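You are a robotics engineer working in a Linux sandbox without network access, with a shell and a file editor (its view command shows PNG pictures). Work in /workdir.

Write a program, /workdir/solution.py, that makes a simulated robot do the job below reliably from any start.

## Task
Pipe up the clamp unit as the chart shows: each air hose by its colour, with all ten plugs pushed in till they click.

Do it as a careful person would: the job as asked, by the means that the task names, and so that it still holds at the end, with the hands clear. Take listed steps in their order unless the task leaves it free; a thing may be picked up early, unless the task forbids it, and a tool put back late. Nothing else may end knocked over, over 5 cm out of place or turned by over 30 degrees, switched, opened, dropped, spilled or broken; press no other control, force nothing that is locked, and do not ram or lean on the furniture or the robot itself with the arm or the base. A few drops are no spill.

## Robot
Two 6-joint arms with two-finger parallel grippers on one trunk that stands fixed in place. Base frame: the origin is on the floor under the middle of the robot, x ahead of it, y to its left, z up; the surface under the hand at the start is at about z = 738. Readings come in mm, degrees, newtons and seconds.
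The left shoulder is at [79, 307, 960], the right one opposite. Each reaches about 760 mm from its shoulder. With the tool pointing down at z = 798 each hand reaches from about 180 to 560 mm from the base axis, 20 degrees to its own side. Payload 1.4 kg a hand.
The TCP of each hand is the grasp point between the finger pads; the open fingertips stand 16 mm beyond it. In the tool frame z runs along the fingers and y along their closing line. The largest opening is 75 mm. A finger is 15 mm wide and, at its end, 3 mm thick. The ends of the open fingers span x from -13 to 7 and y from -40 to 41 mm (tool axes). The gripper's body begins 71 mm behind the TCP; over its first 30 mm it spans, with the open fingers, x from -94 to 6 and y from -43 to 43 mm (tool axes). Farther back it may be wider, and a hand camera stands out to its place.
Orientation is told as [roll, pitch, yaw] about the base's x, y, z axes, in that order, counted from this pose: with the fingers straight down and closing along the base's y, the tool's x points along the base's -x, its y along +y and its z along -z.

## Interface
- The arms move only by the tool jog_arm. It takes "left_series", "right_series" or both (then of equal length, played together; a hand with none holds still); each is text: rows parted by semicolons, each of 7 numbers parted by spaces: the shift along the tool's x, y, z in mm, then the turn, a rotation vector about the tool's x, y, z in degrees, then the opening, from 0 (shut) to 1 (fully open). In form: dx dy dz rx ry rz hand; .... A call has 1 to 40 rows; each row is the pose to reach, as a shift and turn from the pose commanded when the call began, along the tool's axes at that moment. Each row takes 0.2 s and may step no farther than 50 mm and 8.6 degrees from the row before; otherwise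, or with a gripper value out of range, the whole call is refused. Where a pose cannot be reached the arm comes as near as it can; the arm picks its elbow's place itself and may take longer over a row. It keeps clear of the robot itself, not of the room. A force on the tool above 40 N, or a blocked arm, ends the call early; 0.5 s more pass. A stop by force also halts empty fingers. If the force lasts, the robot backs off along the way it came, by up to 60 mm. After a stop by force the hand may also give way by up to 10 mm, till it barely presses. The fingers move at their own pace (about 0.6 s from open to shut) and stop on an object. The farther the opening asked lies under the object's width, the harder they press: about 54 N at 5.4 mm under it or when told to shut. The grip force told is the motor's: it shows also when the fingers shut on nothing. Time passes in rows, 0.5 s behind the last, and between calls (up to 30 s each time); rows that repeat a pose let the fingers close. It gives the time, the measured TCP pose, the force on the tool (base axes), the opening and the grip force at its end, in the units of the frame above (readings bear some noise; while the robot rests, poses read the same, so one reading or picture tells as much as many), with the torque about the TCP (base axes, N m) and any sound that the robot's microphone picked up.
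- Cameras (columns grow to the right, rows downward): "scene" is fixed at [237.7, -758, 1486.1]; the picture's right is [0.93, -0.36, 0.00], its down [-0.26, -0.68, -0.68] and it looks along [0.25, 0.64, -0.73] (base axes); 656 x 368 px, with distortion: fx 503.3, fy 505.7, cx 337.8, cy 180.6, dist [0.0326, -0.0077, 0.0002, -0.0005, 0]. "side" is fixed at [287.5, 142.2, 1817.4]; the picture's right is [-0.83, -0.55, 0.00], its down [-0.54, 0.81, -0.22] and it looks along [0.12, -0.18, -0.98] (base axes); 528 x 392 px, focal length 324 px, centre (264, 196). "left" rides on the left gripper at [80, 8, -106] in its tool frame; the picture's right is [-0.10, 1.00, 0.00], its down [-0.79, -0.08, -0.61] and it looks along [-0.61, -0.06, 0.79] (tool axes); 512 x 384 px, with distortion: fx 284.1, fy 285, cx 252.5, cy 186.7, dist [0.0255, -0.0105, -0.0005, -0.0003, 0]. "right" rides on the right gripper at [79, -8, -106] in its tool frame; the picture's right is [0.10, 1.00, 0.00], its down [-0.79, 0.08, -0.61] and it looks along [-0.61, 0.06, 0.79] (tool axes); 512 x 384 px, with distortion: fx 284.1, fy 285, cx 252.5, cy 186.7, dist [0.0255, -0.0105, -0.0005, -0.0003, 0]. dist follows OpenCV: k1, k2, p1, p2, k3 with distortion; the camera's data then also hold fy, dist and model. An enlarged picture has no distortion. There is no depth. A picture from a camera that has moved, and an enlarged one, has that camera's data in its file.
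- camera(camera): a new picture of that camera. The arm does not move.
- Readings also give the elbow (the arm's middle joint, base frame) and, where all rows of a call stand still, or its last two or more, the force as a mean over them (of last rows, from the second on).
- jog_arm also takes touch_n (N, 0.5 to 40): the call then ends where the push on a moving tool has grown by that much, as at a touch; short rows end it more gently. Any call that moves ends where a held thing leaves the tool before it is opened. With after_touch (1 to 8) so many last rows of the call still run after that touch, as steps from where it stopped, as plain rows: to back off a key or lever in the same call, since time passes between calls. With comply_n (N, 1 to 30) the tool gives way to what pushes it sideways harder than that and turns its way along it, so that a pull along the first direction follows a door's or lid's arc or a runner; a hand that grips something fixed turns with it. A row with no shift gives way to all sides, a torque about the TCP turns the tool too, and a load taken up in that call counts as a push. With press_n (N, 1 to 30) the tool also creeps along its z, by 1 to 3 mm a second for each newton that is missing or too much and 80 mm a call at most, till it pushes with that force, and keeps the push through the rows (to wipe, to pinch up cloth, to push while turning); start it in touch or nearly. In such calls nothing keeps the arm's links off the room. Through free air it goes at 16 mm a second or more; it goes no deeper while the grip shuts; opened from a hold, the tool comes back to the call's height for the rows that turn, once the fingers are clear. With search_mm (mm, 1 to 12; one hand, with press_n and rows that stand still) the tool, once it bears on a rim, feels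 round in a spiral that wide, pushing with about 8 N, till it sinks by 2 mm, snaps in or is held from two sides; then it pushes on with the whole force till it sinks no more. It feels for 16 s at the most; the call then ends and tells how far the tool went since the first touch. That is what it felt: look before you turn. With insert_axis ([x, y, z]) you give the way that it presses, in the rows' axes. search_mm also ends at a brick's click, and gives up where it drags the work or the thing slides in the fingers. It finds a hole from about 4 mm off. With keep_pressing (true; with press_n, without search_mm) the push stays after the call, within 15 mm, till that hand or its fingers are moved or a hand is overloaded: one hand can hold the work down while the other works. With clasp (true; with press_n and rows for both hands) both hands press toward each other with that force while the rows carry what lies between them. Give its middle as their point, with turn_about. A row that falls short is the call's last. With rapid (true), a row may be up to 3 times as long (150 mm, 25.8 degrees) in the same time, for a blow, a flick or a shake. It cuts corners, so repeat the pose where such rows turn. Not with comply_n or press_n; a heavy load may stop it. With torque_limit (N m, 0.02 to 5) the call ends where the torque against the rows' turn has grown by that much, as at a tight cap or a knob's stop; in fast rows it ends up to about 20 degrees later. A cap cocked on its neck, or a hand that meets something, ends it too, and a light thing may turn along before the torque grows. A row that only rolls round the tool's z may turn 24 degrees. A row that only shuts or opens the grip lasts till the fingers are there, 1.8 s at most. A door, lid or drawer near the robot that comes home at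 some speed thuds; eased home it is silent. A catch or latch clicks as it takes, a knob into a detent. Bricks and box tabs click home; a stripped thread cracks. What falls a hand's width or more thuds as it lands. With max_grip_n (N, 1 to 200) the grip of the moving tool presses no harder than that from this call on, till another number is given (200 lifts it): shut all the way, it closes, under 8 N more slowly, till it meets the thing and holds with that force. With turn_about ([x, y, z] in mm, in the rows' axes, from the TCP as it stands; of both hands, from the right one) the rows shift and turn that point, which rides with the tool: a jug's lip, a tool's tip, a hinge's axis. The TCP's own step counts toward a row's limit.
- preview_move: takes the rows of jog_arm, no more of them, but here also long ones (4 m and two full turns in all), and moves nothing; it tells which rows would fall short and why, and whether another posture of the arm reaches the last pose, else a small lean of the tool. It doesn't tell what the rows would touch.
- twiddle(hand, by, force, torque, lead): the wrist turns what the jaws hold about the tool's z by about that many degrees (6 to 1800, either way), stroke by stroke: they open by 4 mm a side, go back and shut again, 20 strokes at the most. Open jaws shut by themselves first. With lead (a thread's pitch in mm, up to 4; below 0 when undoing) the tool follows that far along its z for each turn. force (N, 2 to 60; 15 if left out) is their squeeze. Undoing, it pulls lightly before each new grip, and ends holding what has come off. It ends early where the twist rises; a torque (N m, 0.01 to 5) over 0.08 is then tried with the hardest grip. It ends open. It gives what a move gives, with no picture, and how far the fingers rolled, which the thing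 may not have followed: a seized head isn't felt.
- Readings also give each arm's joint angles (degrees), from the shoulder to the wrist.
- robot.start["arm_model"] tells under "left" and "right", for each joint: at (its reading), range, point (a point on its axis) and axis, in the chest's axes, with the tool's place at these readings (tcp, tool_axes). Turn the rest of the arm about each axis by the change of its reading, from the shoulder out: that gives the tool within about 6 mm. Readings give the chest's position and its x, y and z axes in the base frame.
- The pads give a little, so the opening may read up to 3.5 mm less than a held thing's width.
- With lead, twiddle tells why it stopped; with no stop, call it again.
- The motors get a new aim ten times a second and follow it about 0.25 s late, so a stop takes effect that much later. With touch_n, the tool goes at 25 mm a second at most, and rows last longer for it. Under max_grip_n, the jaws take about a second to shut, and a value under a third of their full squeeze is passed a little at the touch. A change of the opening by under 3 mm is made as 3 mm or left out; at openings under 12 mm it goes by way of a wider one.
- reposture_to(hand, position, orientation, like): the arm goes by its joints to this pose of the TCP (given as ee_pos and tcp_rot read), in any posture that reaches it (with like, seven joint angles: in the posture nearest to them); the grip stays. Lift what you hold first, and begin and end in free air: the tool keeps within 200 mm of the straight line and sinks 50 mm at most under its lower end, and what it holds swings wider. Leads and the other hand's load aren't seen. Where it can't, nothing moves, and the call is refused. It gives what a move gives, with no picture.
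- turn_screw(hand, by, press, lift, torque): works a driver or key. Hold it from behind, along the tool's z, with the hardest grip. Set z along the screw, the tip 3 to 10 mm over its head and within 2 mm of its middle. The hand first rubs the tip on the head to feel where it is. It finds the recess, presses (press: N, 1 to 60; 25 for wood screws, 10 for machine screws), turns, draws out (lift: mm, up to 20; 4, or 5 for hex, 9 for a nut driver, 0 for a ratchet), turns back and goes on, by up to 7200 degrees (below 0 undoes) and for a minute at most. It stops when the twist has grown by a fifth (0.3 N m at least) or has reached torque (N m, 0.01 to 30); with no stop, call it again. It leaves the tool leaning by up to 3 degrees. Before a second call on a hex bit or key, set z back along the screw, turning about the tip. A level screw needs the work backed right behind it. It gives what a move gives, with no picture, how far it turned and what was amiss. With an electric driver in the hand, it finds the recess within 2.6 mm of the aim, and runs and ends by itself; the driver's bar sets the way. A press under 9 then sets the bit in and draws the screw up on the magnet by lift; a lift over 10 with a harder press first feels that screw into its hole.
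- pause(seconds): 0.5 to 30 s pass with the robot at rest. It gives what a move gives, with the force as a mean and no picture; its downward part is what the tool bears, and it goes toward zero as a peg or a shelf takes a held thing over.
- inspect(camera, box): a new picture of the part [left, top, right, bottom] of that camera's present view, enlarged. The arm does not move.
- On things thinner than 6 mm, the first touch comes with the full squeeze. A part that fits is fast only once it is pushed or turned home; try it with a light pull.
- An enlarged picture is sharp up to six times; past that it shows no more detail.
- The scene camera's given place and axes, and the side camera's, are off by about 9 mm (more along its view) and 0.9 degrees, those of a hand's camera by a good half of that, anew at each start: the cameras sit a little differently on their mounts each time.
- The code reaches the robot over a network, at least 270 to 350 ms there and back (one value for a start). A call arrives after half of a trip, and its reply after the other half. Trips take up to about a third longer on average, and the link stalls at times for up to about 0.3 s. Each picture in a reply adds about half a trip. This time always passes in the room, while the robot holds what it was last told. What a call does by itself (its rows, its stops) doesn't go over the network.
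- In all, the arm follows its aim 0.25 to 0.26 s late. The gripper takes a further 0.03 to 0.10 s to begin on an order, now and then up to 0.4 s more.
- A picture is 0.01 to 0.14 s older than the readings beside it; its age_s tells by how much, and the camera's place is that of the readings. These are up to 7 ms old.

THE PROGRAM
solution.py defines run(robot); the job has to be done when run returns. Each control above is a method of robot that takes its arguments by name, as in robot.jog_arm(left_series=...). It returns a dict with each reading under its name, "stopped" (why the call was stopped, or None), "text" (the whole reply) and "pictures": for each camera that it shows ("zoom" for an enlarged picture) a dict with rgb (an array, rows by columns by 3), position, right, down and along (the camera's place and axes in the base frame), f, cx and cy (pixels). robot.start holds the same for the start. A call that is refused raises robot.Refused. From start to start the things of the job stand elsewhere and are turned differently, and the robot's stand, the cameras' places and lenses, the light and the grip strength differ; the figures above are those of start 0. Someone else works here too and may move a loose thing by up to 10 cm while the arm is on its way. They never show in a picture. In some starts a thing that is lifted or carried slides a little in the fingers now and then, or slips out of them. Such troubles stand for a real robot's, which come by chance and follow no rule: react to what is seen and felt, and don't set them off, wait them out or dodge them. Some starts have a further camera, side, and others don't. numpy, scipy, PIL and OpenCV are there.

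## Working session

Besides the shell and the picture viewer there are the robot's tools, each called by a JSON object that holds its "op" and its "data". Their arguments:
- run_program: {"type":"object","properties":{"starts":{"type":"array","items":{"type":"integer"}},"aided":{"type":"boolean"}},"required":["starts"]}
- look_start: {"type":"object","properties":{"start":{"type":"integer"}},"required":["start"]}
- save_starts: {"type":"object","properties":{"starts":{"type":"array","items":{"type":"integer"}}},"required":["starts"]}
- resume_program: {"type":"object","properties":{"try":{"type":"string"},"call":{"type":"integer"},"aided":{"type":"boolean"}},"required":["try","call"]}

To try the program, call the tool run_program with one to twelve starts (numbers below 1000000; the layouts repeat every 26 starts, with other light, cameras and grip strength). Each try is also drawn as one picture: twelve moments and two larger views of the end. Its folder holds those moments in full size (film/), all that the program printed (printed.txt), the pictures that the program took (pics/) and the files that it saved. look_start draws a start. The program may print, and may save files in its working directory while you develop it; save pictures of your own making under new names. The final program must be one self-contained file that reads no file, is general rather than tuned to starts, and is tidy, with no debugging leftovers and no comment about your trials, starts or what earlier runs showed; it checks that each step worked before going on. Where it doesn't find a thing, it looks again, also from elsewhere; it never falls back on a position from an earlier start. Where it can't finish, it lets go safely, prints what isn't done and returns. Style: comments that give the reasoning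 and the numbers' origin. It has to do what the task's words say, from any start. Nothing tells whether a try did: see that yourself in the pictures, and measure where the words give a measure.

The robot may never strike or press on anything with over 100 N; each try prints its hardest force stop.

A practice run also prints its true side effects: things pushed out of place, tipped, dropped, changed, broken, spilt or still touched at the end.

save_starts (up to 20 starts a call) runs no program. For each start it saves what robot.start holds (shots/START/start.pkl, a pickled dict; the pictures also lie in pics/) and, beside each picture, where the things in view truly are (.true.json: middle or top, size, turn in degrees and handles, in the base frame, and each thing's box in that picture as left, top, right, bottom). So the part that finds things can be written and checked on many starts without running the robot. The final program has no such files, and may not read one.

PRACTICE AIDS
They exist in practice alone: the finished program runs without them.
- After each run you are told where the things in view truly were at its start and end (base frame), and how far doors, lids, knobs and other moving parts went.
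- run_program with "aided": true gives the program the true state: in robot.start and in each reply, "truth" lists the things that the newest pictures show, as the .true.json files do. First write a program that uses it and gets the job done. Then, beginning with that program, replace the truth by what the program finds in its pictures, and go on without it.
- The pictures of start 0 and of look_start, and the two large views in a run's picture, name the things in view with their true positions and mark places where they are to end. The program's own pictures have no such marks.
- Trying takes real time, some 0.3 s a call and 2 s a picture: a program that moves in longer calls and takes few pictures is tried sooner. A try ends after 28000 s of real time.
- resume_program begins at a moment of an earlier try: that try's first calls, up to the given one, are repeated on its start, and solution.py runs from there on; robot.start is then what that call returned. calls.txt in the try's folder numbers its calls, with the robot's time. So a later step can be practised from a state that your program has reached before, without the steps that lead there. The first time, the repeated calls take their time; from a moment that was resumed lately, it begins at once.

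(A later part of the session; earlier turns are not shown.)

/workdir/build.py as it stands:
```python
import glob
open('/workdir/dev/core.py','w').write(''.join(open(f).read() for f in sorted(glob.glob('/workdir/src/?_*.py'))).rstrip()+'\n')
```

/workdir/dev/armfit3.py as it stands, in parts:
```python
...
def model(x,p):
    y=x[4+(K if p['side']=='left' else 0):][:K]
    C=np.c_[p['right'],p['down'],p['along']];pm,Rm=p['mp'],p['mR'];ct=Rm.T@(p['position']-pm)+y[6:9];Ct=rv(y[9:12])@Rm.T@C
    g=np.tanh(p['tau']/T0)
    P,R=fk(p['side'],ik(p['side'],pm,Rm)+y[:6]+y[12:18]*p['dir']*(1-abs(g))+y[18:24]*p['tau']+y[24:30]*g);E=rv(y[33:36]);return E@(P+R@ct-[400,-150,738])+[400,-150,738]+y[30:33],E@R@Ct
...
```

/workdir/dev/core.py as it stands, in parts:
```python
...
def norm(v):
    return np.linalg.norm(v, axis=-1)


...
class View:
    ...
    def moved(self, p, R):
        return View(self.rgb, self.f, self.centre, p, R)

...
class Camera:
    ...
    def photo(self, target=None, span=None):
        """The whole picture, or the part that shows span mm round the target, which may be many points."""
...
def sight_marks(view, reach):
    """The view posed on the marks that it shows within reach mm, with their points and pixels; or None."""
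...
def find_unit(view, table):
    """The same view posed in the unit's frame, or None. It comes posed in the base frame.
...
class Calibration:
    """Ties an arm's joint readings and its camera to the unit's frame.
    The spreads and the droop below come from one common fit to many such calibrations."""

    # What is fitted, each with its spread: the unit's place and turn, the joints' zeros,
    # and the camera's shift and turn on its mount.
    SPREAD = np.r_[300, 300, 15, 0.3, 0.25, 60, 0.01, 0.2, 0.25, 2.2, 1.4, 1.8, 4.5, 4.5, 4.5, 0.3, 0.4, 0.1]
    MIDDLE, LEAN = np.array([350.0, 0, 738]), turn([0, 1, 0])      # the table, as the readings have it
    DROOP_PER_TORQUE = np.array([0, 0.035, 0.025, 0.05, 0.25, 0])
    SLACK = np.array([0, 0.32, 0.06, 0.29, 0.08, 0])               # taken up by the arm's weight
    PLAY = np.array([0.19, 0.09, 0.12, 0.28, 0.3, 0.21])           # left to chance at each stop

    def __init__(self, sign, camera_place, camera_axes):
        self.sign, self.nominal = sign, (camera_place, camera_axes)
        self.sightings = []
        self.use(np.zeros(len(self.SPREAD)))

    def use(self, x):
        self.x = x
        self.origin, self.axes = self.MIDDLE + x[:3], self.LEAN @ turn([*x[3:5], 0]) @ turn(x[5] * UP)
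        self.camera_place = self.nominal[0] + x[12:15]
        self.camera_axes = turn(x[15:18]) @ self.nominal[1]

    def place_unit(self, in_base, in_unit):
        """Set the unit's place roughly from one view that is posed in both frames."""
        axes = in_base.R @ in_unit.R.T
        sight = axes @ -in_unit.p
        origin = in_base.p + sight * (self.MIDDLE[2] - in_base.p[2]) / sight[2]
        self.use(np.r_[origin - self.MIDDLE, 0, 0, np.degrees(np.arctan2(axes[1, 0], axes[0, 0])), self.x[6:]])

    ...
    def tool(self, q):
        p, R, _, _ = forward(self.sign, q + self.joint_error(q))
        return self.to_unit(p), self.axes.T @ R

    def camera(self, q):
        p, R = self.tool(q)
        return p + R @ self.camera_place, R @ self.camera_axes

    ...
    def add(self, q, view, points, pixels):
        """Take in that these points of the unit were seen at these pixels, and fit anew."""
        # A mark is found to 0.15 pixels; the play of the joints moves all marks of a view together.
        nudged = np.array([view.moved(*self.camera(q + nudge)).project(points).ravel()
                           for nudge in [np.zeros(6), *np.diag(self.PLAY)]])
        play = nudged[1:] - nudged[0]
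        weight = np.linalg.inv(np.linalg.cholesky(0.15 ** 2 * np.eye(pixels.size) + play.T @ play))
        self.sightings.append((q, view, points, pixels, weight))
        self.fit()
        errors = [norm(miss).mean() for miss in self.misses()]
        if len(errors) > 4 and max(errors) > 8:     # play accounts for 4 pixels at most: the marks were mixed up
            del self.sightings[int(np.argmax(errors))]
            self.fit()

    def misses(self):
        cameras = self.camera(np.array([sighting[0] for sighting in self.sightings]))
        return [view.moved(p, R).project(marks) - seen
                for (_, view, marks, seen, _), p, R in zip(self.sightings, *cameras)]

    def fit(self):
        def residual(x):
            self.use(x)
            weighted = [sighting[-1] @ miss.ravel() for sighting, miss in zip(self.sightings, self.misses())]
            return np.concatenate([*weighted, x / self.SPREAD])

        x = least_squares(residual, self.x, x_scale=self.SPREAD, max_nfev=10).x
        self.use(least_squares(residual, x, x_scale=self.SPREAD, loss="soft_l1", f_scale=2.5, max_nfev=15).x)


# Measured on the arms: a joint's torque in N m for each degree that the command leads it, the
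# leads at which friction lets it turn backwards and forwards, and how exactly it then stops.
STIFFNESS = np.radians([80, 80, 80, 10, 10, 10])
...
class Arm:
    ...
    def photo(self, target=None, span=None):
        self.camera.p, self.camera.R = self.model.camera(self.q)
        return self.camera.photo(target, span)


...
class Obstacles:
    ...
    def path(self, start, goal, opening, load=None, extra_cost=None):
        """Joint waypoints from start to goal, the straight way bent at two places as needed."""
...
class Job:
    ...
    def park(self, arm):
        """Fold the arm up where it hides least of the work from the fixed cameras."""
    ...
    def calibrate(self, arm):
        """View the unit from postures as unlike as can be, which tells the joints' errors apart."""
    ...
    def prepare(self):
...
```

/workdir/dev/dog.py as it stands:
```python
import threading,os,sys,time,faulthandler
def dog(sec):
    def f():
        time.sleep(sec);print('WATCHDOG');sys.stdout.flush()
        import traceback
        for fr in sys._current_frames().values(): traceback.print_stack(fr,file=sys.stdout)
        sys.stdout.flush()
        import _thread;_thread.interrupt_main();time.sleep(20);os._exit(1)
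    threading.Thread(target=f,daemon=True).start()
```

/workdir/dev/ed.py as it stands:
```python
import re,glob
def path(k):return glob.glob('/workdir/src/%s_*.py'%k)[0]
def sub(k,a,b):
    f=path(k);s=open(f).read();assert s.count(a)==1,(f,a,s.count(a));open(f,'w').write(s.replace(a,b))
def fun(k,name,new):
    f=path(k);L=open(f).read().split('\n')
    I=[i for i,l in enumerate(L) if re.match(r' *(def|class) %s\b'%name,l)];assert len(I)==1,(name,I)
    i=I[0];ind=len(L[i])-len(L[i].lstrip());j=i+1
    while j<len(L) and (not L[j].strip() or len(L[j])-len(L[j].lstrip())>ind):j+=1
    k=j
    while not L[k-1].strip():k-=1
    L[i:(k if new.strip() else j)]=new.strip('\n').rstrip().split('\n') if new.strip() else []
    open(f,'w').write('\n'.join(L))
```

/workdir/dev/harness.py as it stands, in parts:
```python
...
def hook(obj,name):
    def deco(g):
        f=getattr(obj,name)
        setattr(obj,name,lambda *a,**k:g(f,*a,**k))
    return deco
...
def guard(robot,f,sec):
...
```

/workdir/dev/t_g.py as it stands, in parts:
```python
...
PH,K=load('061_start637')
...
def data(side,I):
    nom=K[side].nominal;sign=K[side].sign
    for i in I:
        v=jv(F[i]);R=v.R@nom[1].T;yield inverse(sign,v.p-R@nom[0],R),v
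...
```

```bash
cd /workdir; sed -n 1,200p src/h_job.py; cat dev/t_g.py; grep -n "def sight_marks" -A45 src/*.py; grep -n "def find_unit" -A45 src/*.py
```

```text
# ---------------------------------------------------------------------------
# The job.
# ---------------------------------------------------------------------------
# An arm waits folded up: over its own shoulder, swung outwards or swung inwards.
PARKINGS = np.array([[25, -50, 122, 80, 90, 0], [-80, -25, 112, 65, 90, 0], [25, -25, 112, 65, 90, 0]], float)
PATIENCE = 3600                                     # seconds: about three times what ten plugs need without a hitch
HANDING_OVER = 150                                  # the cost of passing a plug on by way of an empty port
LOOKOUTS = np.array([(190, -170, 10), (190, 170, 10), (190, 0, 10), (90, 330, 10), (90, -330, 10), (0, 0, 10)], float)


class Job:
    def __init__(self, robot):
        self.robot, self.sounds = robot, set()
        self.arms = [Arm(robot, side, self.sounds) for side in ("left", "right")]
        self.fixed = [name for name in ("scene", "side") if name in robot.start["pictures"]]
        self.watchers = []                          # the fixed cameras, once posed in the unit's frame
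        self.loose = {colour: [] for colour in CHART}
        self.curves = {}                            # of the hoses whose two ends are known
        self.burdens = {}                           # for each lying hose, those that lie on it
        self.seated = set()
        self.held = None                            # the plug in hand, in the tool frame
        self.mouth = None                           # where the hand's camera has the port that this plug is going to
        self.tries = collections.Counter()          # steps since a plug last went in, by kind and colour
        self.restarts = []                          # the ports at which hoses were begun in vain
        self.blanks = []                            # places at which the hand's camera has missed a plug of late
        self.setbacks = []                          # arm, place and side of what has gone wrong

    # ----- Moving about -----

    def ends(self, colour):
        return [seated_plug(colour, port) for port in CHART[colour] if port in self.seated] + self.loose[colour]

    def anchor(self, colour):
        """A port in which this hose already sits, or None."""
        return next((port for port in CHART[colour] if port in self.seated), None)

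    def obstacles(self, arm, target=None):
        """All that the arm should keep clear of, but for the plug that it is after or is setting in."""
        hard, arches, strangers, own = [], [], [], []
        for colour in CHART:
            ends, curve = self.ends(colour), self.curves.get(colour, np.zeros((0, 3)))
            soft = own if target is not None and target.colour == colour else strangers
            for plug in ends:
                if plug not in self.loose[colour]:  # next to a seated plug the hose hardly gives way
                    hard += [plug_balls(plug), as_balls(plug.at(HOSE_END + np.array([8, 18])), HOSE_RADIUS)]
                elif plug is not target:
                    soft.append(plug_balls(plug))
            if not self.anchor(colour):             # a lying hose sags between its plugs, or can be pressed down
                soft.append(as_balls(np.c_[curve[:, :2], np.maximum(curve[:, 2] - 5, HOSE_RADIUS)], HOSE_RADIUS))
            elif soft is own:
                curve = curve if target in ends else hose_curve(ends[0], target)
                soft.append(as_balls(curve[norm(curve - target.p) > 60], HOSE_RADIUS))
            else:                                   # the top of an arch is known to about 15 mm only
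                soft.append(np.c_[curve, np.interp(curve[:, 2], (70, 170), (HOSE_RADIUS + 1, 15))])
                arches += list(curve) if colour in self.finished() else []
        return Obstacles(arm, self.arms[arm is self.arms[0]], hard, arches, strangers, own,
                         target and self.anchor(target.colour), self.setbacks)

    def go(self, arm, q, load=None, extra_cost=None, pace=1.0):
        if load is None:
            arm.resync()                            # a stop, even of the other arm, may have reset the command
        path = self.obstacles(arm).path(arm.q, q, max(arm.opening, arm.width), load, extra_cost)
        if not arm.move(path, pace):
            raise Caught("the %s arm was stopped on its way" % arm.side)

    def withdraw(self, arm):
        """Feel a way out from among the arches, in steps too short to pull hard at one."""
        for _ in range(5):
            obstacles, start = self.obstacles(arm), arm.pose()[0]
            hard, _, arches = obstacles.gaps(arm.q, arm.width)
            q, way = obstacles.step_out(arm.width) if hard < 3 or arches < 15 else (None, None)
            if q is None:
                return
            if not arm.move([q], 0.3) or arm.distance(q) > 20:
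                self.setbacks.append((arm, start, way))

    def park(self, arm):
        """Fold the arm up where it hides least of the work from the fixed cameras."""
        x, y = grid(range(-30, 331, 40), range(-300, 301, 50))
        work = arm.model.origin + np.c_[x, y] @ arm.model.axes.T[:2]
        centres, radii = arm_balls(arm, PARKINGS, 0.0)
        hidden = 0.01 * np.arange(len(PARKINGS))
        for name in self.fixed:
            eye = self.robot.start["pictures"][name]["position"]
            hidden += (norm(np.cross((centres - eye)[:, None], unit(work - eye)[:, None])) < radii + 10).any(2).mean(1)
        if abs(arm.q - PARKINGS[hidden.argmin()]).max() > 5:
            self.withdraw(arm)
            self.go(arm, PARKINGS[hidden.argmin()])

    # ----- Finding the unit -----

    def glance(self):
        """Tell the arms roughly where the unit is, if a fixed camera can make it out."""
        for name in self.fixed:
            whole = Camera(self.robot, name).photo()
            posed = find_unit(whole, Calibration.MIDDLE[2])
            if posed:
                for arm in self.arms:
                    arm.model.place_unit(whole, posed)
                return

    def search_unit(self, arm):
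        """Look for the unit from high up: first where it is thought to be, then all over the table."""
        model = arm.model
        places = [np.array([30, -60 * arm.sign, BLOCK_TOP]), np.array([30, -170 * arm.sign, BLOCK_TOP])]
        places += [model.to_unit(model.MIDDLE + [x, -arm.sign * y, 0]) for y in (0, 250, -200) for x in (50, -70)]
        for place in places:
            q, sight = viewpoints(self.obstacles(arm), place, (340, 400, 460))
            if len(q) == 0:
                continue
            cost = angle_between(sight, -UP) + 0.2 * abs(q - arm.q).max(1) - 4 * count_marks(arm, q)
            with contextlib.suppress(Trouble):
                self.go(arm, q[cost.argmin()])
            view = arm.photo()
            in_base = view.moved(model.origin + model.axes @ view.p, model.axes @ view.R)
            posed = find_unit(in_base, model.MIDDLE[2])
            sighting = posed and sight_marks(posed, 4)
            if sighting:
                for each in self.arms:
                    if not each.model.sightings:
                        each.model.place_unit(in_base, posed)
                model.add(arm.q, *sighting)
                return True
        return False

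    def calibrate(self, arm):
        """View the unit from postures as unlike as can be, which tells the joints' errors apart."""
        if not self.search_unit(arm):
            return
        obstacles = self.obstacles(arm)
        places = np.array([(20, y, BLOCK_TOP) for y in (-100, 0, 100)])
        options = np.vstack([viewpoints(obstacles, place, (240, 310))[0] for place in places])
        options = options[(obstacles.gaps(options, 10.0)[0] > 50) & (count_marks(arm, options) >= 9)]
        chosen = [arm.q]
        for _ in range(min(8, len(options))):
            apart = norm((options[:, None] - chosen) * [1.5, 1.5, 1.5, 1, 1, 0.6]).min(1)
            chosen.append(options[apart.argmax()])
        del chosen[0]
        while chosen:
            with contextlib.suppress(Trouble):      # wherever the arm has got to, the view is of use
                self.go(arm, chosen.pop(int(np.argmin(abs(np.array(chosen) - arm.q).max(1)))))
            sighting = sight_marks(arm.photo(), 20)
            if sighting:
                arm.model.add(arm.q, *sighting)

    def pose_watcher(self, name, model):
        """A fixed camera posed in the unit's frame: roughly by an arm's calibration, then on the marks in view."""
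        camera, level = Camera(self.robot, name), model.LEAN.T @ model.axes
        camera.p, camera.R = (camera.p - model.origin) @ level, level.T @ camera.R
        view = camera.photo(MARKS, 150)
        sightings = filter(None, (sight_marks(guess, reach) for guess in line_up(view) for reach in (6, 12, 20)))
        view, marks, _ = max(sightings, key=lambda sighting: len(sighting[1]), default=(view, [], []))
        camera.p, camera.R, camera.marks_seen = view.p, view.R, len(marks)
        return camera

    def prepare(self):
        for arm in self.arms:
            arm.opening = 0                         # shut fingers hide least of the picture
            self.park(arm)
        self.glance()
        for arm in sorted(self.arms, key=lambda arm: arm.sign * arm.model.origin[1]):
            self.calibrate(arm)
            self.park(arm)
        self.workers = [arm for arm in self.arms if len(arm.model.sightings) >= 4]
        if not self.workers:
            raise Trouble("the clamp unit is not found")
        watchers = [self.pose_watcher(name, self.workers[0].model) for name in self.fixed]
        self.watchers = sorted(watchers, key=lambda camera: -min(camera.marks_seen, 16))     # a free, steep view first

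    # ----- Finding the plugs -----

    def missing(self, colours):
        return [colour for colour in colours if len(self.ends(colour)) < 2]

    def bend(self, colour):
        """Guess how the hose runs, if both its ends are known."""
        self.curves.pop(colour, None)
        if not self.missing([colour]):
            self.curves[colour] = hose_curve(*self.ends(colour))

    def note(self, plug):
        """Keep the best fits of this colour, one for each place."""
        if any(norm(plug.p - seated_plug(plug.colour, port).p) < 16 for port in self.seated):
            return
        kept = []
        for each in sorted(self.loose[plug.colour] + [plug], key=lambda each: -each.score):
            if all(norm(each.p - better.p) > 40 for better in kept):
                kept.append(each)
        self.loose[plug.colour] = kept[:2 - len(self.seated & set(CHART[plug.colour]))]

    def free_end(self, view, colour):
        """The blob that is the free end of a begun hose, unless the hand has twice found nothing there."""
        end = self.anchor(colour) and spot_end(view, colour, self.anchor(colour))
        return end if end and sum(norm(end.p - place) < 12 for place in self.blanks) < 2 else None

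    def measure(self, eye, plug, expected=True):
        """The plug as a new picture shows it. It has no score where the fit has merely hit on the hose's other plug."""
        view = eye.photo(plug.p, 80)
        found = measure(view, plug.colour, plug if expected else None) or Plug(plug.colour, plug.p, plug.R)
        for other in self.ends(plug.colour):
from util import *
def jv(f):
    d=json.load(open(f[:-3]+'json'));R=turn(turn_vector(np.c_[d['right'],d['down'],d['along']]))
    return View(cv2.imread(f)[:,:,::-1].copy(),d['f'],[d['cx']-.5,d['cy']-.5],np.array(d['position'],float),R)
PH,K=load('061_start637')
F=sorted(glob.glob('/workdir/runs/060_start637/pics/*_zoom.png'),key=lambda f:int(f.split('/')[-1].split('_')[0]))
def data(side,I):
    nom=K[side].nominal;sign=K[side].sign
    for i in I:
        v=jv(F[i]);R=v.R@nom[1].T;yield inverse(sign,v.p-R@nom[0],R),v
if __name__=='__main__':
  for side,I in(('right',range(1,10)),('left',range(10,19))):
    m=Calibration(K[side].sign,*K[side].nominal)
    for n,(q,v) in enumerate(data(side,I)):
        true=sight_marks(v.moved(*K[side].camera(q)),8)
        if n==0:
            posed=find_unit(v,738);s=sight_marks(posed,4);m.place_unit(v,posed)
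        else:
            w=v.moved(*m.camera(q));s=sight_marks(w,20)
            print('   off mm %.0f'%(norm(w.project(true[1])-true[2])*norm(true[1]-w.p)/w.f).mean(),[(lambda x:x and len(x[1]))(sight_marks(w,r)) for r in(6,12,20)],end=' ')
        if s:m.add(q,*s)
        print(side,n,'true',len(true[1]),s and (len(s[1]),s[0].p-true[0].p),[round(float(norm(x).mean()),1) for x in m.misses()],str(m.x[[0,1,2,5,9,10,11,12,13,14]]).replace('  ',' '))
src/c_view.py:132:def sight_marks(view, reach):
src/c_view.py-133-    """The view posed on the marks that it shows within reach mm, with their points and pixels; or None."""
src/c_view.py-134-    for reach in (reach, 4, 2):
src/c_view.py-135-        points, pixels = find_marks(view, reach)
src/c_view.py-136-        if len(points) < 5:
src/c_view.py-137-            return None
src/c_view.py-138-        view, miss = resect(view, points, pixels)
src/c_view.py-139-    good = miss < 0.4 + 0.4 * norm(points - view.p) / view.f
src/c_view.py-140-    return (view, points[good], pixels[good]) if good.sum() >= 5 else None
src/c_view.py-141-
src/c_view.py-142-
src/c_view.py-143-def line_up(view):
src/c_view.py-144-    """The view turned by up to 4 degrees so that it expects its labels where it shows bright boxes.
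src/c_view.py-145-
src/c_view.py-146-    The manifold's labels look alike, so the four best ways are given."""
src/c_view.py-147-    grey = blur(view.rgb.min(2), 0.5)
src/c_view.py-148-    rim = np.array([(x, y, 0) for x in (-1, 0, 1) for y in (-1, 0, 1) if x or y])
src/c_view.py-149-    shifts = np.transpose(grid(*2 * [np.linspace(-0.07, 0.07, 101) * view.f]))
src/c_view.py-150-    merit = -(norm(shifts) / (0.02 * view.f)) ** 2
src/c_view.py-151-    for centre, half in LABELS:
src/c_view.py-152-        inside, outside = (lookup(grey, view.project(centre + rim * np.add([*half, 0], margin)) + shifts[:, None])
src/c_view.py-153-                           for margin in (-1.5, 3))
src/c_view.py-154-        merit += np.clip(np.percentile(inside - outside, 25, axis=1), 0, 60)
src/c_view.py-155-    for _ in range(4):
src/c_view.py-156-        shift = shifts[merit.argmax()]
src/c_view.py-157-        merit[norm(shifts - shift) < 0.012 * view.f] = -np.inf
src/c_view.py-158-        right, down = np.degrees(shift / view.f)
src/c_view.py-159-        yield view.moved(view.p, view.R @ turn([down, -right, 0]))
src/c_view.py-160-
src/c_view.py-161-
src/c_view.py-162-def find_unit(view, table):
src/c_view.py-163-    """The same view posed in the unit's frame, or None. It comes posed in the base frame.
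src/c_view.py-164-
src/c_view.py-165-    Dark signs on white are picked out in a top view. Each pair of them is tried as a pair
src/c_view.py-166-    of the unit's labels, and the best guesses are checked on label edges and port holes."""
src/c_view.py-167-    step = 1.5
src/c_view.py-168-    grey = view.rgb.min(2).astype(np.float32)
src/c_view.py-169-    top, places, seen = view.top_view(grey, np.array([450, 0, table + BLOCK_TOP]), (380, 750), step)
src/c_view.py-170-    wiped = cv2.morphologyEx(top, cv2.MORPH_CLOSE, disc(4.5 / step))
src/c_view.py-171-    white = blur(wiped, 3 / step)
src/c_view.py-172-    signs = (blur(wiped - top, 3 / step) + 0.5 * (white - blur(wiped, 10 / step))) * white * seen
src/c_view.py-173-    peaks = np.argwhere((signs == cv2.dilate(signs, disc(12 / step))) & (signs > 0))
src/c_view.py-174-    peaks = peaks[np.argsort(-signs[tuple(peaks.T)])[:90]]
src/c_view.py-175-    if len(peaks) < 4:
src/c_view.py-176-        return None
src/c_view.py-177-    spots = places[tuple(peaks.T)]
src/c_view.py:162:def find_unit(view, table):
src/c_view.py-163-    """The same view posed in the unit's frame, or None. It comes posed in the base frame.
src/c_view.py-164-
src/c_view.py-165-    Dark signs on white are picked out in a top view. Each pair of them is tried as a pair
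src/c_view.py-166-    of the unit's labels, and the best guesses are checked on label edges and port holes."""
src/c_view.py-167-    step = 1.5
src/c_view.py-168-    grey = view.rgb.min(2).astype(np.float32)
src/c_view.py-169-    top, places, seen = view.top_view(grey, np.array([450, 0, table + BLOCK_TOP]), (380, 750), step)
src/c_view.py-170-    wiped = cv2.morphologyEx(top, cv2.MORPH_CLOSE, disc(4.5 / step))
src/c_view.py-171-    white = blur(wiped, 3 / step)
src/c_view.py-172-    signs = (blur(wiped - top, 3 / step) + 0.5 * (white - blur(wiped, 10 / step))) * white * seen
src/c_view.py-173-    peaks = np.argwhere((signs == cv2.dilate(signs, disc(12 / step))) & (signs > 0))
src/c_view.py-174-    peaks = peaks[np.argsort(-signs[tuple(peaks.T)])[:90]]
src/c_view.py-175-    if len(peaks) < 4:
src/c_view.py-176-        return None
src/c_view.py-177-    spots = places[tuple(peaks.T)]
src/c_view.py-178-    found = spots[:, 0] + 1j * spots[:, 1]           # complex numbers make turning a product
src/c_view.py-179-    labels = np.array([centre for centre, _ in LABELS[:10]])
src/c_view.py-180-    model = labels[:, 0] + 1j * labels[:, 1]
src/c_view.py-181-    guesses = []
src/c_view.py-182-    for a, b in ((0, 2), (1, 3), (2, 4), (0, 4), (0, 6), (4, 7), (5, 6), (7, 8), (6, 7)):
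src/c_view.py-183-        factor = (found[None] - found[:, None]) / (model[b] - model[a])
src/c_view.py-184-        i, j = np.nonzero((abs(abs(factor) - 1) < 0.2) & (abs(np.angle(factor)) < 1.35))
src/c_view.py-185-        guesses.append(found[i, None] + factor[i, j, None] * (model - model[a]))
src/c_view.py-186-    guesses = np.concatenate(guesses)
src/c_view.py-187-    gaps = abs(guesses[:, :, None] - found)
src/c_view.py-188-    best, best_count = None, 7                       # eight marks do not line up by chance
src/c_view.py-189-    for k in np.argsort(-np.exp(-(gaps.min(2) / 8) ** 2).sum(1))[:12]:
src/c_view.py-190-        hit = gaps[k].min(1) < 12
src/c_view.py-191-        factor = (guesses[k, 0] - guesses[k, 4]) / (model[0] - model[4])
src/c_view.py-192-        origin = guesses[k, 2] - factor * model[2]
src/c_view.py-193-        back = about(2, -np.angle(factor))
src/c_view.py-194-        posed = view.moved(back @ (view.p - [origin.real, origin.imag, table]), back @ view.R)
src/c_view.py-195-        posed = resect(posed, labels[hit], view.project(spots[gaps[k].argmin(1)[hit]]))[0]
src/c_view.py-196-        sighting = sight_marks(posed, 8)
src/c_view.py-197-        if sighting and len(sighting[1]) > best_count:
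src/c_view.py-198-            best, best_count = sighting[0], len(sighting[1])
src/c_view.py-199-        if best_count >= 16:
src/c_view.py-200-            break
src/c_view.py-201-    return best
src/c_view.py-202-
src/c_view.py-203-
```

```bash
cd /workdir; grep -n "def photo" -A28 src/e_arm.py; grep -n "def photo" -A32 src/c_view.py src/b_*.py src/d_*.py | head -60; cat dev/util.py; grep -n "model.add\|\.model\.use\|place_unit" src/*.py; tail -40 src/h_job.py; ls src
```

```text
232:    def photo(self, target=None, span=None):
233-        self.camera.p, self.camera.R = self.model.camera(self.q)
234-        return self.camera.photo(target, span)
235-
236-
src/c_view.py:50:    def photo(self, target=None, span=None):
src/c_view.py-51-        """The whole picture, or the part that shows span mm round the target, which may be many points."""
src/c_view.py-52-        box = np.r_[0, 0, self.size]
src/c_view.py-53-        if target is not None:
src/c_view.py-54-            depth = max(np.mean((target - self.p) @ self.R[:, 2]), 50)
src/c_view.py-55-            pixels = View(None, self.f, self.centre, self.p, self.R).project(np.atleast_2d(target))
src/c_view.py-56-            size = self.size * np.clip(max((np.ptp(pixels, 0) + span * self.f / depth) / self.size), 1 / 6, 1)
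src/c_view.py-57-            corner = np.clip((pixels.min(0) + pixels.max(0) - size) / 2, 0, self.size - size)
src/c_view.py-58-            box = np.r_[corner, corner + size]
src/c_view.py-59-        picture = self.robot.inspect(camera=self.name, box=[int(round(b)) for b in box])["pictures"]["zoom"]
src/c_view.py-60-        return View(np.ascontiguousarray(picture["rgb"]), picture["f"],
src/c_view.py-61-                    [picture["cx"] - 0.5, picture["cy"] - 0.5], self.p, self.R)
src/c_view.py-62-
src/c_view.py-63-
src/c_view.py-64-def lookup(image, pixels):
src/c_view.py-65-    """Bilinear samples of an image at an array of pixel places of any shape."""
src/c_view.py-66-    flat = pixels.reshape(-1, 2).astype(np.float32)
src/c_view.py-67-    padded = np.resize(flat, (len(flat) // 256 + 1, 256, 2))    # remap wants a small 2D map
src/c_view.py-68-    values = cv2.remap(image, padded, None, cv2.INTER_LINEAR, borderMode=cv2.BORDER_REPLICATE)
src/c_view.py-69-    return values.reshape(-1, *image.shape[2:])[:len(flat)].reshape(pixels.shape[:-1] + image.shape[2:])
src/c_view.py-70-
src/c_view.py-71-
src/c_view.py-72-def blur(image, sigma):
src/c_view.py-73-    return cv2.GaussianBlur(image.astype(np.float32), (0, 0), sigma)
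src/c_view.py-74-
src/c_view.py-75-
src/c_view.py-76-def disc(radius):
src/c_view.py-77-    size = 2 * max(1, int(round(radius))) + 1
src/c_view.py-78-    return cv2.getStructuringElement(cv2.MORPH_ELLIPSE, (size, size))
src/c_view.py-79-
src/c_view.py-80-
src/c_view.py-81-def find_marks(view, reach):
src/c_view.py-82-    """Labels and port holes within reach mm of where the view expects them: points, pixels."""
from core import *
import pickle,sys,json,glob,time
sys.path.insert(0,'/workdir')
from mont import mont
np.set_printoptions(precision=1,suppress=True,linewidth=200)
def asview(c):
    K=np.array([[c['f'],0,c['cx']-.5],[0,c.get('fy',c['f']),c['cy']-.5],[0,0,1]]);K2=K.copy();K2[1,1]=c['f']
    rgb=cv2.undistort(c['rgb'],K,np.array(c['dist'],float),None,K2) if 'dist' in c else c['rgb']
    return View(rgb,c['f'],K[:2,2],np.array(c['position'],float),np.c_[c['right'],c['down'],c['along']])
def bgr(v):return v.rgb[:,:,::-1].copy()
def line(im,v,a,b,col=(0,255,255),s=1):
    P=np.linspace(a,b,20);P=P[((P-v.p)@v.R[:,2])>30]
    if len(P)>1:cv2.polylines(im,[np.round(((v.project(P)+.5)*s-.5)*8).astype(np.int32)],False,col,1,cv2.LINE_AA,3)
def box(im,v,lo,hi,col=(0,255,255),s=1):
    C=np.array(list(itertools.product(*zip(lo,hi))),float)
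    for a,b in itertools.combinations(C,2):
        if (a!=b).sum()==1:line(im,v,a,b,col,s)
def load(run):
    PH,K=pickle.load(open(glob.glob(f'/workdir/runs/{run}/log.pkl')[0],'rb'))
    F=sorted(glob.glob(f'/workdir/runs/{run}/pics/*_zoom.png'),key=lambda f:int(f.split('/')[-1].split('_')[0]))
    for p,f in zip(PH,F):p['file']=f
    return PH,K
def runs(pat):return [p.split('/')[-1] for p in sorted(glob.glob('/workdir/runs/'+pat))]
def reposed(ph,keep):return ph['view'].moved(*keep[ph['side']].camera(ph['q']))
def draw(im,v,p,R,edges=None,col=(255,0,255),s=1):
    P=np.transpose((edges or plug_edges)((v.p-p)@R),(1,0,2))[0]
    for u in v.project(p+P@R.T):cv2.circle(im,tuple(np.round(((u+.5)*s-.5)*8).astype(int).tolist()),8,col,-1,cv2.LINE_AA,3)
def crop(im,v,p,half=32,out=200):
    u=v.project(p);h=half*v.f/norm(p-v.p);k=out/2/h
    return cv2.warpAffine(im,np.array([[k,0,out/2-k*u[0]],[0,k,out/2-k*u[1]]]),(out,out),flags=cv2.INTER_LINEAR)
def label(im,t):
    for i,l in enumerate(t.split('\n')):
        cv2.putText(im,l,(2,11+12*i),0,.38,(0,0,0),2,cv2.LINE_AA);cv2.putText(im,l,(2,11+12*i),0,.38,(255,255,255),1,cv2.LINE_AA)
    return im
def sheet(ims,cols,f='/workdir/v/a.png'):
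    ims=list(ims);ims+=[ims[0]*0]*(-len(ims)%cols)
    cv2.imwrite(f,np.vstack([np.hstack(ims[i:i+cols]) for i in range(0,len(ims),cols)]))
def plot(series,xr,yr,size=(300,220),title=''):
    im=np.full((size[1],size[0],3),255,np.uint8)
    T=lambda x,y:np.round(np.c_[(np.asarray(x)-xr[0])/(xr[1]-xr[0])*size[0],(yr[1]-np.asarray(y))/(yr[1]-yr[0])*size[1]]).astype(np.int32)
    for r,ax in((xr,0),(yr,1)):
        st=10**np.floor(np.log10((r[1]-r[0])/2))
        for g in np.arange(np.ceil(r[0]/st),r[1]/st)*st:cv2.polylines(im,[T(*([[g,g],yr] if ax==0 else [xr,[g,g]]))],False,(120,)*3 if abs(g)<1e-9 else (220,)*3)
    for x,y,c,l in series:
        if l:cv2.polylines(im,[T(x,y)],False,c,1,cv2.LINE_AA)
        else:[cv2.circle(im,tuple(u.tolist()),2,c,-1) for u in T(x,y)]
    cv2.rectangle(im,(0,0),size,(0,0,0));cv2.putText(im,title,(3,12),0,.4,(0,0,0));return im
class Fake:
    leads=LEADS;lead=Arm.lead;load=0
    def __init__(s,side,model,q=PARKINGS[0]):s.side=side;s.sign=1 if side=='right' else -1;s.model=model;s.q=q;s.opening=s.width=32
def thaw(K,i):
    job=Job.__new__(Job);d=K['jobs'][i];job.held=None;job.blanks=[];job.__dict__.update(d);job.restarts=list(collections.Counter(d.get("restarts",[])).elements())
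    job.arms=[Fake(s,K[s],q) for s,q,w in d['armstate']];job.workers=[a for a,x in zip(job.arms,d['armstate']) if x[2]];return job
def pic(run,ph):
    v=ph['view'];v.tints={};v.rgb=cv2.imread(ph['file'])[:,:,::-1].copy();return v
def shown(run,PH,i,s=1,fits=True):
    ph=PH[i];v=pic(run,ph);im=cv2.resize(bgr(v),None,fx=s,fy=s,interpolation=cv2.INTER_AREA if s<1 else cv2.INTER_CUBIC);t='%s #%d c%d %s'%(run[9:],i,ph['call'],ph['tag'][:22])
    for kind,vp,vR,p,R,sc,c in ph['fits']:
        if fits:draw(im,v.moved(vp,vR),p,R,port_edges if kind=='port' else None,s=s)
        t+='\n%s %.2f'%(c or kind,sc)
    return label(im,t)
import os
if os.path.exists('/workdir/v/a.png'):os.remove('/workdir/v/a.png')
import copy
_K=None
def fakejob(x,y,z,yaw):
    global _K
    if _K is None:_K=load('019_start0')[1]
    job=Job.__new__(Job);job.arms=[Fake(s,copy.copy(_K[s])) for s in('left','right')];job.workers=job.arms
    for a in job.arms:a.model.use(np.r_[np.array([x,y,z-(x-350)*.0175])-a.model.MIDDLE,0,0,yaw,np.zeros(12)])
    job.loose={c:[] for c in CHART};job.seated=set();job.curves={};job.setbacks=[];job.restarts=collections.Counter();return job
src/e_arm.py:36:    def place_unit(self, in_base, in_unit):
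src/h_job.py:99:                    arm.model.place_unit(whole, posed)
src/h_job.py:121:                        each.model.place_unit(in_base, posed)
src/h_job.py:122:                model.add(arm.q, *sighting)
src/h_job.py:144:                arm.model.add(arm.q, *sighting)
                if "pop" in self.sounds or len(self.seated) == len(PORTS):
                    self.sounds.clear()
                    self.check_seats()
                if len(self.seated) == len(PORTS):
                    return
                self.survey(wanted)
                option = self.choose()
                wanted = [option.colour] if option else list(CHART)
                if option is None:
                    idle += 3
                    del self.setbacks[::2]          # what has failed once is now worth another try
                    self.distrust(plug for colour in CHART for plug in self.loose[colour] if plug.score < 0.6)
                    raise Trouble("no plug is found within reach")
                self.step(option)
            except Trouble as trouble:
                print(trouble)
            idle += 1
            if len(self.seated) > most:
                most, idle = len(self.seated), 0
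                self.tries.clear()
                self.fetching.cache_clear()

    def finish(self):
        for arm in self.arms:
            try:
                self.park(arm)
            except Trouble as trouble:
                print(trouble)
        left = ["%s into %s" % (colour, port) for colour in CHART for port in CHART[colour] if port not in self.seated]
        print("not done: " + ", ".join(left) if left else "all ten plugs have clicked in")


def run(robot):
    job = Job(robot)
    try:
        job.work()
    except Trouble as trouble:
        print(trouble)
    finally:
        job.finish()
a_head.py
b_kin.py
c_view.py
d_plug.py
e_arm.py
f_world.py
g_plan.py
h_job.py
```

```bash
cd /workdir/dev; cat > e.py <<'EOF'
from ed import *
sub('e','''        errors = [norm(miss).mean() for miss in self.misses()]
        if len(errors) > 4 and max(errors) > 8:     # play accounts for 4 pixels at most: the marks were mixed up
            del self.sightings[int(np.argmax(errors))]
            self.fit()
''','''        errors = [norm(miss).mean() for miss in self.misses()]
        if len(errors) > 4 and max(errors) > self.MOST_MISS:
            del self.sightings[int(np.argmax(errors))]
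            self.fit()

    def learn(self, q, view):
        """Take in the marks that this view shows near where they are due, if they are too many to be chance."""
        sighting = sight_marks(view.moved(*self.camera(q)), 20)
        if sighting and len(sighting[1]) >= SURE_MARKS:
            self.add(q, *sighting)
            return True
        return False

    def is_plausible(self):
        """Mixed-up marks show as views that disagree, or as errors far beyond those of any such arm."""
        misses = self.misses() if self.sightings else []
        return all(norm(miss).mean() < self.MOST_MISS for miss in misses) and abs(self.x / self.SPREAD).max() < 8

    def start_from(self, x):
        self.sightings = []
        self.use(x)
''')
sub('e','''        self.sightings = []
        self.use(np.zeros(len(self.SPREAD)))
''','''        self.start_from(np.zeros(len(self.SPREAD)))
''')
sub('e','''           # left to chance at each stop
''','''           # left to chance at each stop
    MOST_MISS = 8                                                  # pixels: twice what that play accounts for
''')
sub('h','''        del chosen[0]
        while chosen:''','''        del chosen[0]
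        unused = []                                 # a view that makes no sense yet may do so once more is known
        while chosen:''')
sub('h','''            sighting = sight_marks(arm.photo(), 20)
            if sighting:
                arm.model.add(arm.q, *sighting)
''','''            unused = [(q, view) for q, view in [(arm.q, arm.photo()), *unused] if not arm.model.learn(q, view)]
''')
sub('h','''            self.calibrate(arm)
            self.park(arm)
''','''            rough = arm.model.x
            for _ in range(3):
                self.calibrate(arm)
                if arm.model.is_plausible():
                    break
                print("the %s arm's views of the unit do not agree" % arm.side)
                arm.model.start_from(rough)
            self.park(arm)
''')
sub('c','''    best, best_count = None, 7                       # eight marks do not line up by chance
''','''    best, best_count = None, SURE_MARKS - 1
''')
sub('c','''def find_marks(view, reach):''','''SURE_MARKS = 8                                      # so many marks do not line up by chance


def find_marks(view, reach):''')
EOF
python3 e.py; cd ..; python3 build.py; cd dev; cat > t_l.py <<'EOF'
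from t_g import *
side='right';D=list(data(side,range(1,10)))
posed=find_unit(D[0][1],738);s0=sight_marks(posed,4);m0=Calibration(K[side].sign,*K[side].nominal);m0.place_unit(D[0][1],posed);m0.add(D[0][0],*s0)
t=time.time();cnt=collections.Counter();R=[]
for seed in range(int(sys.argv[1]),int(sys.argv[1])+1000):
    if time.time()-t>60:break
    rng=np.random.default_rng(seed);m=copy.copy(m0);m.sightings=list(m0.sightings);un=[]
    for n,(q,v) in list(enumerate(D))[1:]:
        q=q+rng.normal(size=6)*.05
        if n==1:
            s=sight_marks(v.moved(*m.camera(q)),20)
            bad=s and norm(s[0].p-K[side].camera(q)[0])>10;cnt[(bad,s and len(s[1]))]+=1
            if not bad:break
        un=[(a,b) for a,b in [(q,v),*un] if not m.learn(a,b)]
    else:R.append((len(m.sightings),round(float(norm(m.tool(D[0][0])[0]-K[side].tool(D[0][0])[0]))),bool(m.is_plausible())))
print(cnt,collections.Counter(R))
EOF
export OMP_NUM_THREADS=1; (python3 t_l.py 0 & python3 t_l.py 1000; wait) 2>&1 | tail
```

```text
Counter({(np.False_, 18): 135, (np.False_, 19): 38, (np.True_, 6): 22, (np.True_, 7): 16, (np.False_, 8): 8, (np.False_, 16): 4, (np.False_, 20): 2, (np.False_, 17): 1}) Counter({(9, 1, True): 19, (9, 0, True): 19})
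Counter({(np.False_, 18): 149, (np.False_, 19): 47, (np.True_, 6): 23, (np.False_, 8): 19, (np.True_, 7): 15, (np.False_, 16): 6, (np.False_, 20): 2}) Counter({(9, 0, True): 19, (9, 1, True): 19})
```

```bash
cd /workdir; cat > solution.py <<'EOF'
import sys;sys.path.insert(0,'/workdir/dev')
import harness,core,numpy as np
from harness import hook,log
N=[]
@hook(core.Calibration,'is_plausible')
def _(f,m):
    ok=f(m);N.append(1)
    print('CAL',m.sign,ok,[len(s[2]) for s in m.sightings],'%.1f'%max([core.norm(x).mean() for x in m.misses()] if m.sightings else [0]),'%.1f'%abs(m.x/m.SPREAD).max(),np.round(m.x[:3]))
    return ok and len(N)>1
def f(r,keep):
    N.clear();j=core.Job(r);j.prepare();print([w.marks_seen for w in j.watchers],[a.side for a in j.workers])
def run(robot):harness.guard(robot,f,500)
EOF
```

```text
(no output)
```

{"op": "run_program", "data": {"starts": [637,406,611,628], "aided": true}}

```text
start 637: the program ran to its end; ended at 180 s after 96 calls; force stops 0; side effects: none; picture: runs/062_start637/film.png
truly, at the start (base frame, mm): black air hose middle [508.0, -297.0, 735.0]; black hose plug middle [546.0, -136.0, 738.0], turned -23.0 degrees; black hose plug middle [470.0, -459.0, 738.0], turned -26.0 degrees; blue air hose middle [560.0, -179.0, 735.0]; blue hose plug middle [584.0, -15.0, 738.0], turned -17.0 degrees; blue hose plug middle [536.0, -344.0, 738.0], turned -18.0 degrees; red air hose middle [599.0, -318.0, 735.0]; red hose plug middle [622.0, -154.0, 738.0], turned -18.0 degrees; red hose plug middle [575.0, -482.0, 738.0], turned -19.0 degrees; yellow air hose middle [657.0, -220.0, 735.0]; yellow hose plug middle [695.0, -58.0, 738.0], turned -8.0 degrees; yellow hose plug middle [620.0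, -382.0, 738.0], turned 0.0 degrees; green air hose middle [658.0, -302.0, 735.0]; green hose plug middle [705.0, -143.0, 738.0], turned -16.0 degrees; green hose plug middle [620.0, -464.0, 738.0], turned -10.0 degrees; bronze element middle [580.0, 264.0, 751.0], turned -103.0 degrees
truly, at the end (base frame, mm): black air hose middle [508.0, -297.0, 735.0]; black hose plug middle [546.0, -136.0, 738.0], turned -23.0 degrees; black hose plug middle [470.0, -459.0, 738.0], turned -26.0 degrees; blue air hose middle [560.0, -179.0, 735.0]; blue hose plug middle [584.0, -15.0, 738.0], turned -17.0 degrees; blue hose plug middle [536.0, -344.0, 738.0], turned -18.0 degrees; red air hose middle [599.0, -318.0, 735.0]; red hose plug middle [622.0, -154.0, 738.0], turned -18.0 degrees; red hose plug middle [575.0, -482.0, 738.0], turned -19.0 degrees; yellow air hose middle [657.0, -220.0, 735.0]; yellow hose plug middle [695.0, -58.0, 738.0], turned -8.0 degrees; yellow hose plug middle [620.0, -382.0, 738.0], turned 0.0 degrees; green air hose middle [658.0, -302.0, 735.0]; green hose plug middle [705.0, -143.0, 738.0], turned -16.0 degrees; green hose plug middle [620.0, -464.0, 738.0], turned -10.0 degrees
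CAL 1 True [19, 18, 15, 13, 20, 13, 12, 15, 21] 3.7 2.8 [   6. -223.   -8.]
CAL 1 True [18, 15, 20, 13, 21, 13, 12, 15, 21] 4.2 2.8 [   7. -223.   -8.]
CAL -1 True [21, 18, 16, 13, 18, 19, 11, 15] 2.2 2.2 [   1. -224.   -9.]
[20, 19] ['left', 'right']
seated 0 sim 178 cpu 9 real 112 pics 30

start 406: the program ran to its end; ended at 155 s after 74 calls; force stops 0; side effects: none; picture: runs/062_start406/film.png
truly, at the start (base frame, mm): black air hose middle [463.0, 455.0, 751.0]; black hose plug middle [321.0, 541.0, 755.0], turned 69.0 degrees; black hose plug middle [605.0, 369.0, 755.0], turned 72.0 degrees; blue air hose middle [397.0, 523.0, 751.0]; blue hose plug middle [257.0, 613.0, 755.0], turned 58.0 degrees; blue hose plug middle [542.0, 444.0, 755.0], turned 71.0 degrees; red air hose middle [483.0, 510.0, 751.0]; red hose plug middle [349.0, 608.0, 755.0], turned 43.0 degrees; red hose plug middle [616.0, 411.0, 755.0], turned 43.0 degrees; yellow air hose middle [366.0, 656.0, 753.0]; yellow hose plug middle [207.0, 703.0, 755.0], turned -108.0 degrees; yellow hose plug middle [528.0, 622.0, 756.0], turned 79.0 degrees; green air hose middle [552.0, 568.0, 754.0]; green hose plug middle [421.0, 670.0, 755.0], turned 47.0 degrees; green hose plug middle [685.0, 469.0, 755.0], turned -124.0 degrees; bronze element middle [-58.0, 686.0, 768.0], turned -32.0 degrees
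truly, at the end (base frame, mm): black air hose middle [463.0, 455.0, 751.0]; black hose plug middle [321.0, 541.0, 755.0], turned 69.0 degrees; black hose plug middle [605.0, 369.0, 755.0], turned 72.0 degrees; blue air hose middle [397.0, 523.0, 751.0]; blue hose plug middle [257.0, 613.0, 755.0], turned 58.0 degrees; blue hose plug middle [542.0, 444.0, 755.0], turned 71.0 degrees; red air hose middle [483.0, 510.0, 751.0]; red hose plug middle [349.0, 608.0, 755.0], turned 43.0 degrees; red hose plug middle [616.0, 411.0, 755.0], turned 43.0 degrees; yellow air hose middle [366.0, 656.0, 753.0]; yellow hose plug middle [207.0, 703.0, 755.0], turned -108.0 degrees; yellow hose plug middle [528.0, 622.0, 756.0], turned 79.0 degrees; green air hose middle [552.0, 568.0, 754.0]; green hose plug middle [421.0, 670.0, 755.0], turned 47.0 degrees; green hose plug middle [685.0, 469.0, 755.0], turned -124.0 degrees
CAL -1 True [17, 8, 12, 9, 10, 20, 16, 13] 1.9 1.2 [-31. 339.   8.]
CAL -1 True [21, 16, 15, 15, 9, 8, 8, 17, 13] 2.9 1.2 [-31. 339.   7.]
CAL 1 True [20, 15] 1.1 2.0 [ -4. 337.   7.]
[21, 22] ['left']
seated 0 sim 153 cpu 7 real 97 pics 23

start 611: the program ran to its end; ended at 175 s after 95 calls; force stops 0; side effects: none; picture: runs/062_start611/film.png
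truly, at the start (base frame, mm): black air hose middle [508.0, -298.0, 736.0]; black hose plug middle [546.0, -136.0, 739.0], turned -23.0 degrees; black hose plug middle [469.0, -459.0, 739.0], turned -27.0 degrees; blue air hose middle [560.0, -180.0, 736.0]; blue hose plug middle [584.0, -15.0, 739.0], turned -17.0 degrees; blue hose plug middle [536.0, -344.0, 739.0], turned -18.0 degrees; red air hose middle [599.0, -318.0, 736.0]; red hose plug middle [622.0, -154.0, 739.0], turned -18.0 degrees; red hose plug middle [575.0, -483.0, 739.0], turned -19.0 degrees; yellow air hose middle [657.0, -220.0, 736.0]; yellow hose plug middle [695.0, -58.0, 739.0], turned -8.0 degrees; yellow hose plug middle [620.0, -382.0, 739.0], turned 0.0 degrees; green air hose middle [657.0, -302.0, 736.0]; green hose plug middle [705.0, -144.0, 739.0], turned -16.0 degrees; green hose plug middle [620.0, -464.0, 739.0], turned -10.0 degrees; bronze element middle [581.0, 264.0, 752.0], turned -103.0 degrees
truly, at the end (base frame, mm): black air hose middle [508.0, -298.0, 736.0]; black hose plug middle [546.0, -136.0, 739.0], turned -23.0 degrees; black hose plug middle [469.0, -459.0, 739.0], turned -27.0 degrees; blue air hose middle [560.0, -180.0, 736.0]; blue hose plug middle [584.0, -15.0, 739.0], turned -17.0 degrees; blue hose plug middle [536.0, -344.0, 739.0], turned -18.0 degrees; red air hose middle [599.0, -318.0, 736.0]; red hose plug middle [622.0, -154.0, 739.0], turned -18.0 degrees; red hose plug middle [575.0, -483.0, 739.0], turned -19.0 degrees; yellow air hose middle [657.0, -220.0, 736.0]; yellow hose plug middle [695.0, -58.0, 739.0], turned -8.0 degrees; yellow hose plug middle [620.0, -382.0, 739.0], turned 0.0 degrees; green air hose middle [657.0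, -302.0, 736.0]; green hose plug middle [705.0, -144.0, 739.0], turned -16.0 degrees; green hose plug middle [620.0, -464.0, 739.0], turned -10.0 degrees
CAL 1 True [16, 19, 14, 9, 18, 12, 10, 15, 21] 3.0 1.9 [   7. -223.   -8.]
CAL 1 True [16, 9, 9, 16, 12, 14, 21, 12, 11] 2.6 1.9 [   8. -223.   -8.]
CAL -1 True [22, 19, 13, 21, 18, 19, 13, 19] 2.3 1.6 [   1. -225.  -10.]
[22, 21] ['left', 'right']
seated 0 sim 173 cpu 8 real 108 pics 30

start 628: the program ran to its end; ended at 181 s after 94 calls; force stops 0; side effects: none; picture: runs/062_start628/film.png
truly, at the start (base frame, mm): black air hose middle [618.0, -62.0, 751.0]; black hose plug middle [633.0, 103.0, 754.0], turned -15.0 degrees; black hose plug middle [602.0, -227.0, 754.0], turned -18.0 degrees; blue air hose middle [655.0, 45.0, 751.0]; blue hose plug middle [660.0, 211.0, 754.0], turned -10.0 degrees; blue hose plug middle [650.0, -121.0, 754.0], turned -12.0 degrees; red air hose middle [673.0, -39.0, 751.0]; red hose plug middle [679.0, 127.0, 754.0], turned -12.0 degrees; red hose plug middle [667.0, -205.0, 754.0], turned -13.0 degrees; yellow air hose middle [725.0, 21.0, 751.0]; yellow hose plug middle [751.0, 185.0, 754.0], turned -15.0 degrees; yellow hose plug middle [698.0, -143.0, 754.0], turned -18.0 degrees; green air hose middle [760.0, -50.0, 751.0]; green hose plug middle [765.0, 116.0, 754.0], turned -11.0 degrees; green hose plug middle [755.0, -216.0, 754.0], turned -15.0 degrees; bronze element middle [566.0, 486.0, 767.0], turned -92.0 degrees
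truly, at the end (base frame, mm): black air hose middle [618.0, -62.0, 751.0]; black hose plug middle [633.0, 103.0, 754.0], turned -15.0 degrees; black hose plug middle [602.0, -227.0, 754.0], turned -18.0 degrees; blue air hose middle [655.0, 45.0, 751.0]; blue hose plug middle [660.0, 211.0, 754.0], turned -10.0 degrees; blue hose plug middle [650.0, -121.0, 754.0], turned -12.0 degrees; red air hose middle [673.0, -39.0, 751.0]; red hose plug middle [679.0, 127.0, 754.0], turned -12.0 degrees; red hose plug middle [667.0, -205.0, 754.0], turned -13.0 degrees; yellow air hose middle [725.0, 21.0, 751.0]; yellow hose plug middle [751.0, 185.0, 754.0], turned -15.0 degrees; yellow hose plug middle [698.0, -143.0, 754.0], turned -18.0 degrees; green air hose middle [760.0, -50.0, 751.0]; green hose plug middle [765.0, 116.0, 754.0], turned -11.0 degrees; green hose plug middle [755.0, -216.0, 754.0], turned -15.0 degrees
CAL -1 True [19, 15, 10, 14, 10, 16, 16, 11] 1.3 3.8 [ 89. -38.   4.]
CAL -1 True [19, 8, 12, 16, 19, 19, 21, 13, 10] 2.8 3.7 [ 89. -39.   4.]
CAL 1 True [18, 9, 14, 14, 20, 16, 9, 14, 11] 2.1 1.7 [109. -26.   0.]
[16, 20] ['left', 'right']
seated 0 sim 180 cpu 8 real 111 pics 30
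```

```bash
cd /workdir; python3 build.py; cp dev/core.py solution.py; cp solution.py v/solution_063.py; cp -r src v/src063; awk 'length>120' solution.py | wc -l; python3 -m pyflakes solution.py 2>&1 | head; python3 -c "import solution"; wc -l solution.py; diff v/solution_060.py solution.py; grep -n "open(\|pickle\|import " solution.py
```

```text
0
python3.13: No module named pyflakes
2634 solution.py
259a260,262
> SURE_MARKS = 8                                      # so many marks do not line up by chance
> 
> 
367c370
<     best, best_count = None, 7                       # eight marks do not line up by chance
---
>     best, best_count = None, SURE_MARKS - 1
728a732
>     MOST_MISS = 8                                                  # pixels: twice what that play accounts for
732,733c736
<         self.sightings = []
<         self.use(np.zeros(len(self.SPREAD)))
---
>         self.start_from(np.zeros(len(self.SPREAD)))
781c784
<         if len(errors) > 4 and max(errors) > 8:     # play accounts for 4 pixels at most: the marks were mixed up
---
>         if len(errors) > 4 and max(errors) > self.MOST_MISS:
784a788,804
>     def learn(self, q, view):
>         """Take in the marks that this view shows near where they are due, if they are too many to be chance."""
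>         sighting = sight_marks(view.moved(*self.camera(q)), 20)
>         if sighting and len(sighting[1]) >= SURE_MARKS:
>             self.add(q, *sighting)
>             return True
>         return False
> 
>     def is_plausible(self):
>         """Mixed-up marks show as views that disagree, or as errors far beyond those of any such arm."""
>         misses = self.misses() if self.sightings else []
>         return all(norm(miss).mean() < self.MOST_MISS for miss in misses) and abs(self.x / self.SPREAD).max() < 8
> 
>     def start_from(self, x):
>         self.sightings = []
>         self.use(x)
> 
1775a1796
>         unused = []                                 # a view that makes no sense yet may do so once more is known
1779,1781c1800
<             sighting = sight_marks(arm.photo(), 20)
<             if sighting:
<                 arm.model.add(arm.q, *sighting)
---
>             unused = [(q, view) for q, view in [(arm.q, arm.photo()), *unused] if not arm.model.learn(q, view)]
1799c1818,1824
<             self.calibrate(arm)
---
>             rough = arm.model.x
>             for _ in range(3):
>                 self.calibrate(arm)
>                 if arm.model.is_plausible():
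>                     break
>                 print("the %s arm's views of the unit do not agree" % arm.side)
>                 arm.model.start_from(rough)
10:import collections
11:import contextlib
12:import copy
13:import functools
14:import itertools
16:import cv2
17:import numpy as np
18:from scipy.linalg import block_diag
19:from scipy.optimize import least_squares
20:from scipy.spatial.transform import Rotation
664:def is_open(view, port):
1886:    def seen_open(self, port):
1887:        return any(is_open(watcher.photo(port_top(port), 70), port) for watcher in self.watchers[:1])
1892:            return Plug(plug.colour, plug.p, plug.R, 1.0 - self.seen_open(port_of(plug)))
2583:                if any(is_open(view, port) for view in views) or stands_high(views, seated_plug(colour, port)):
```

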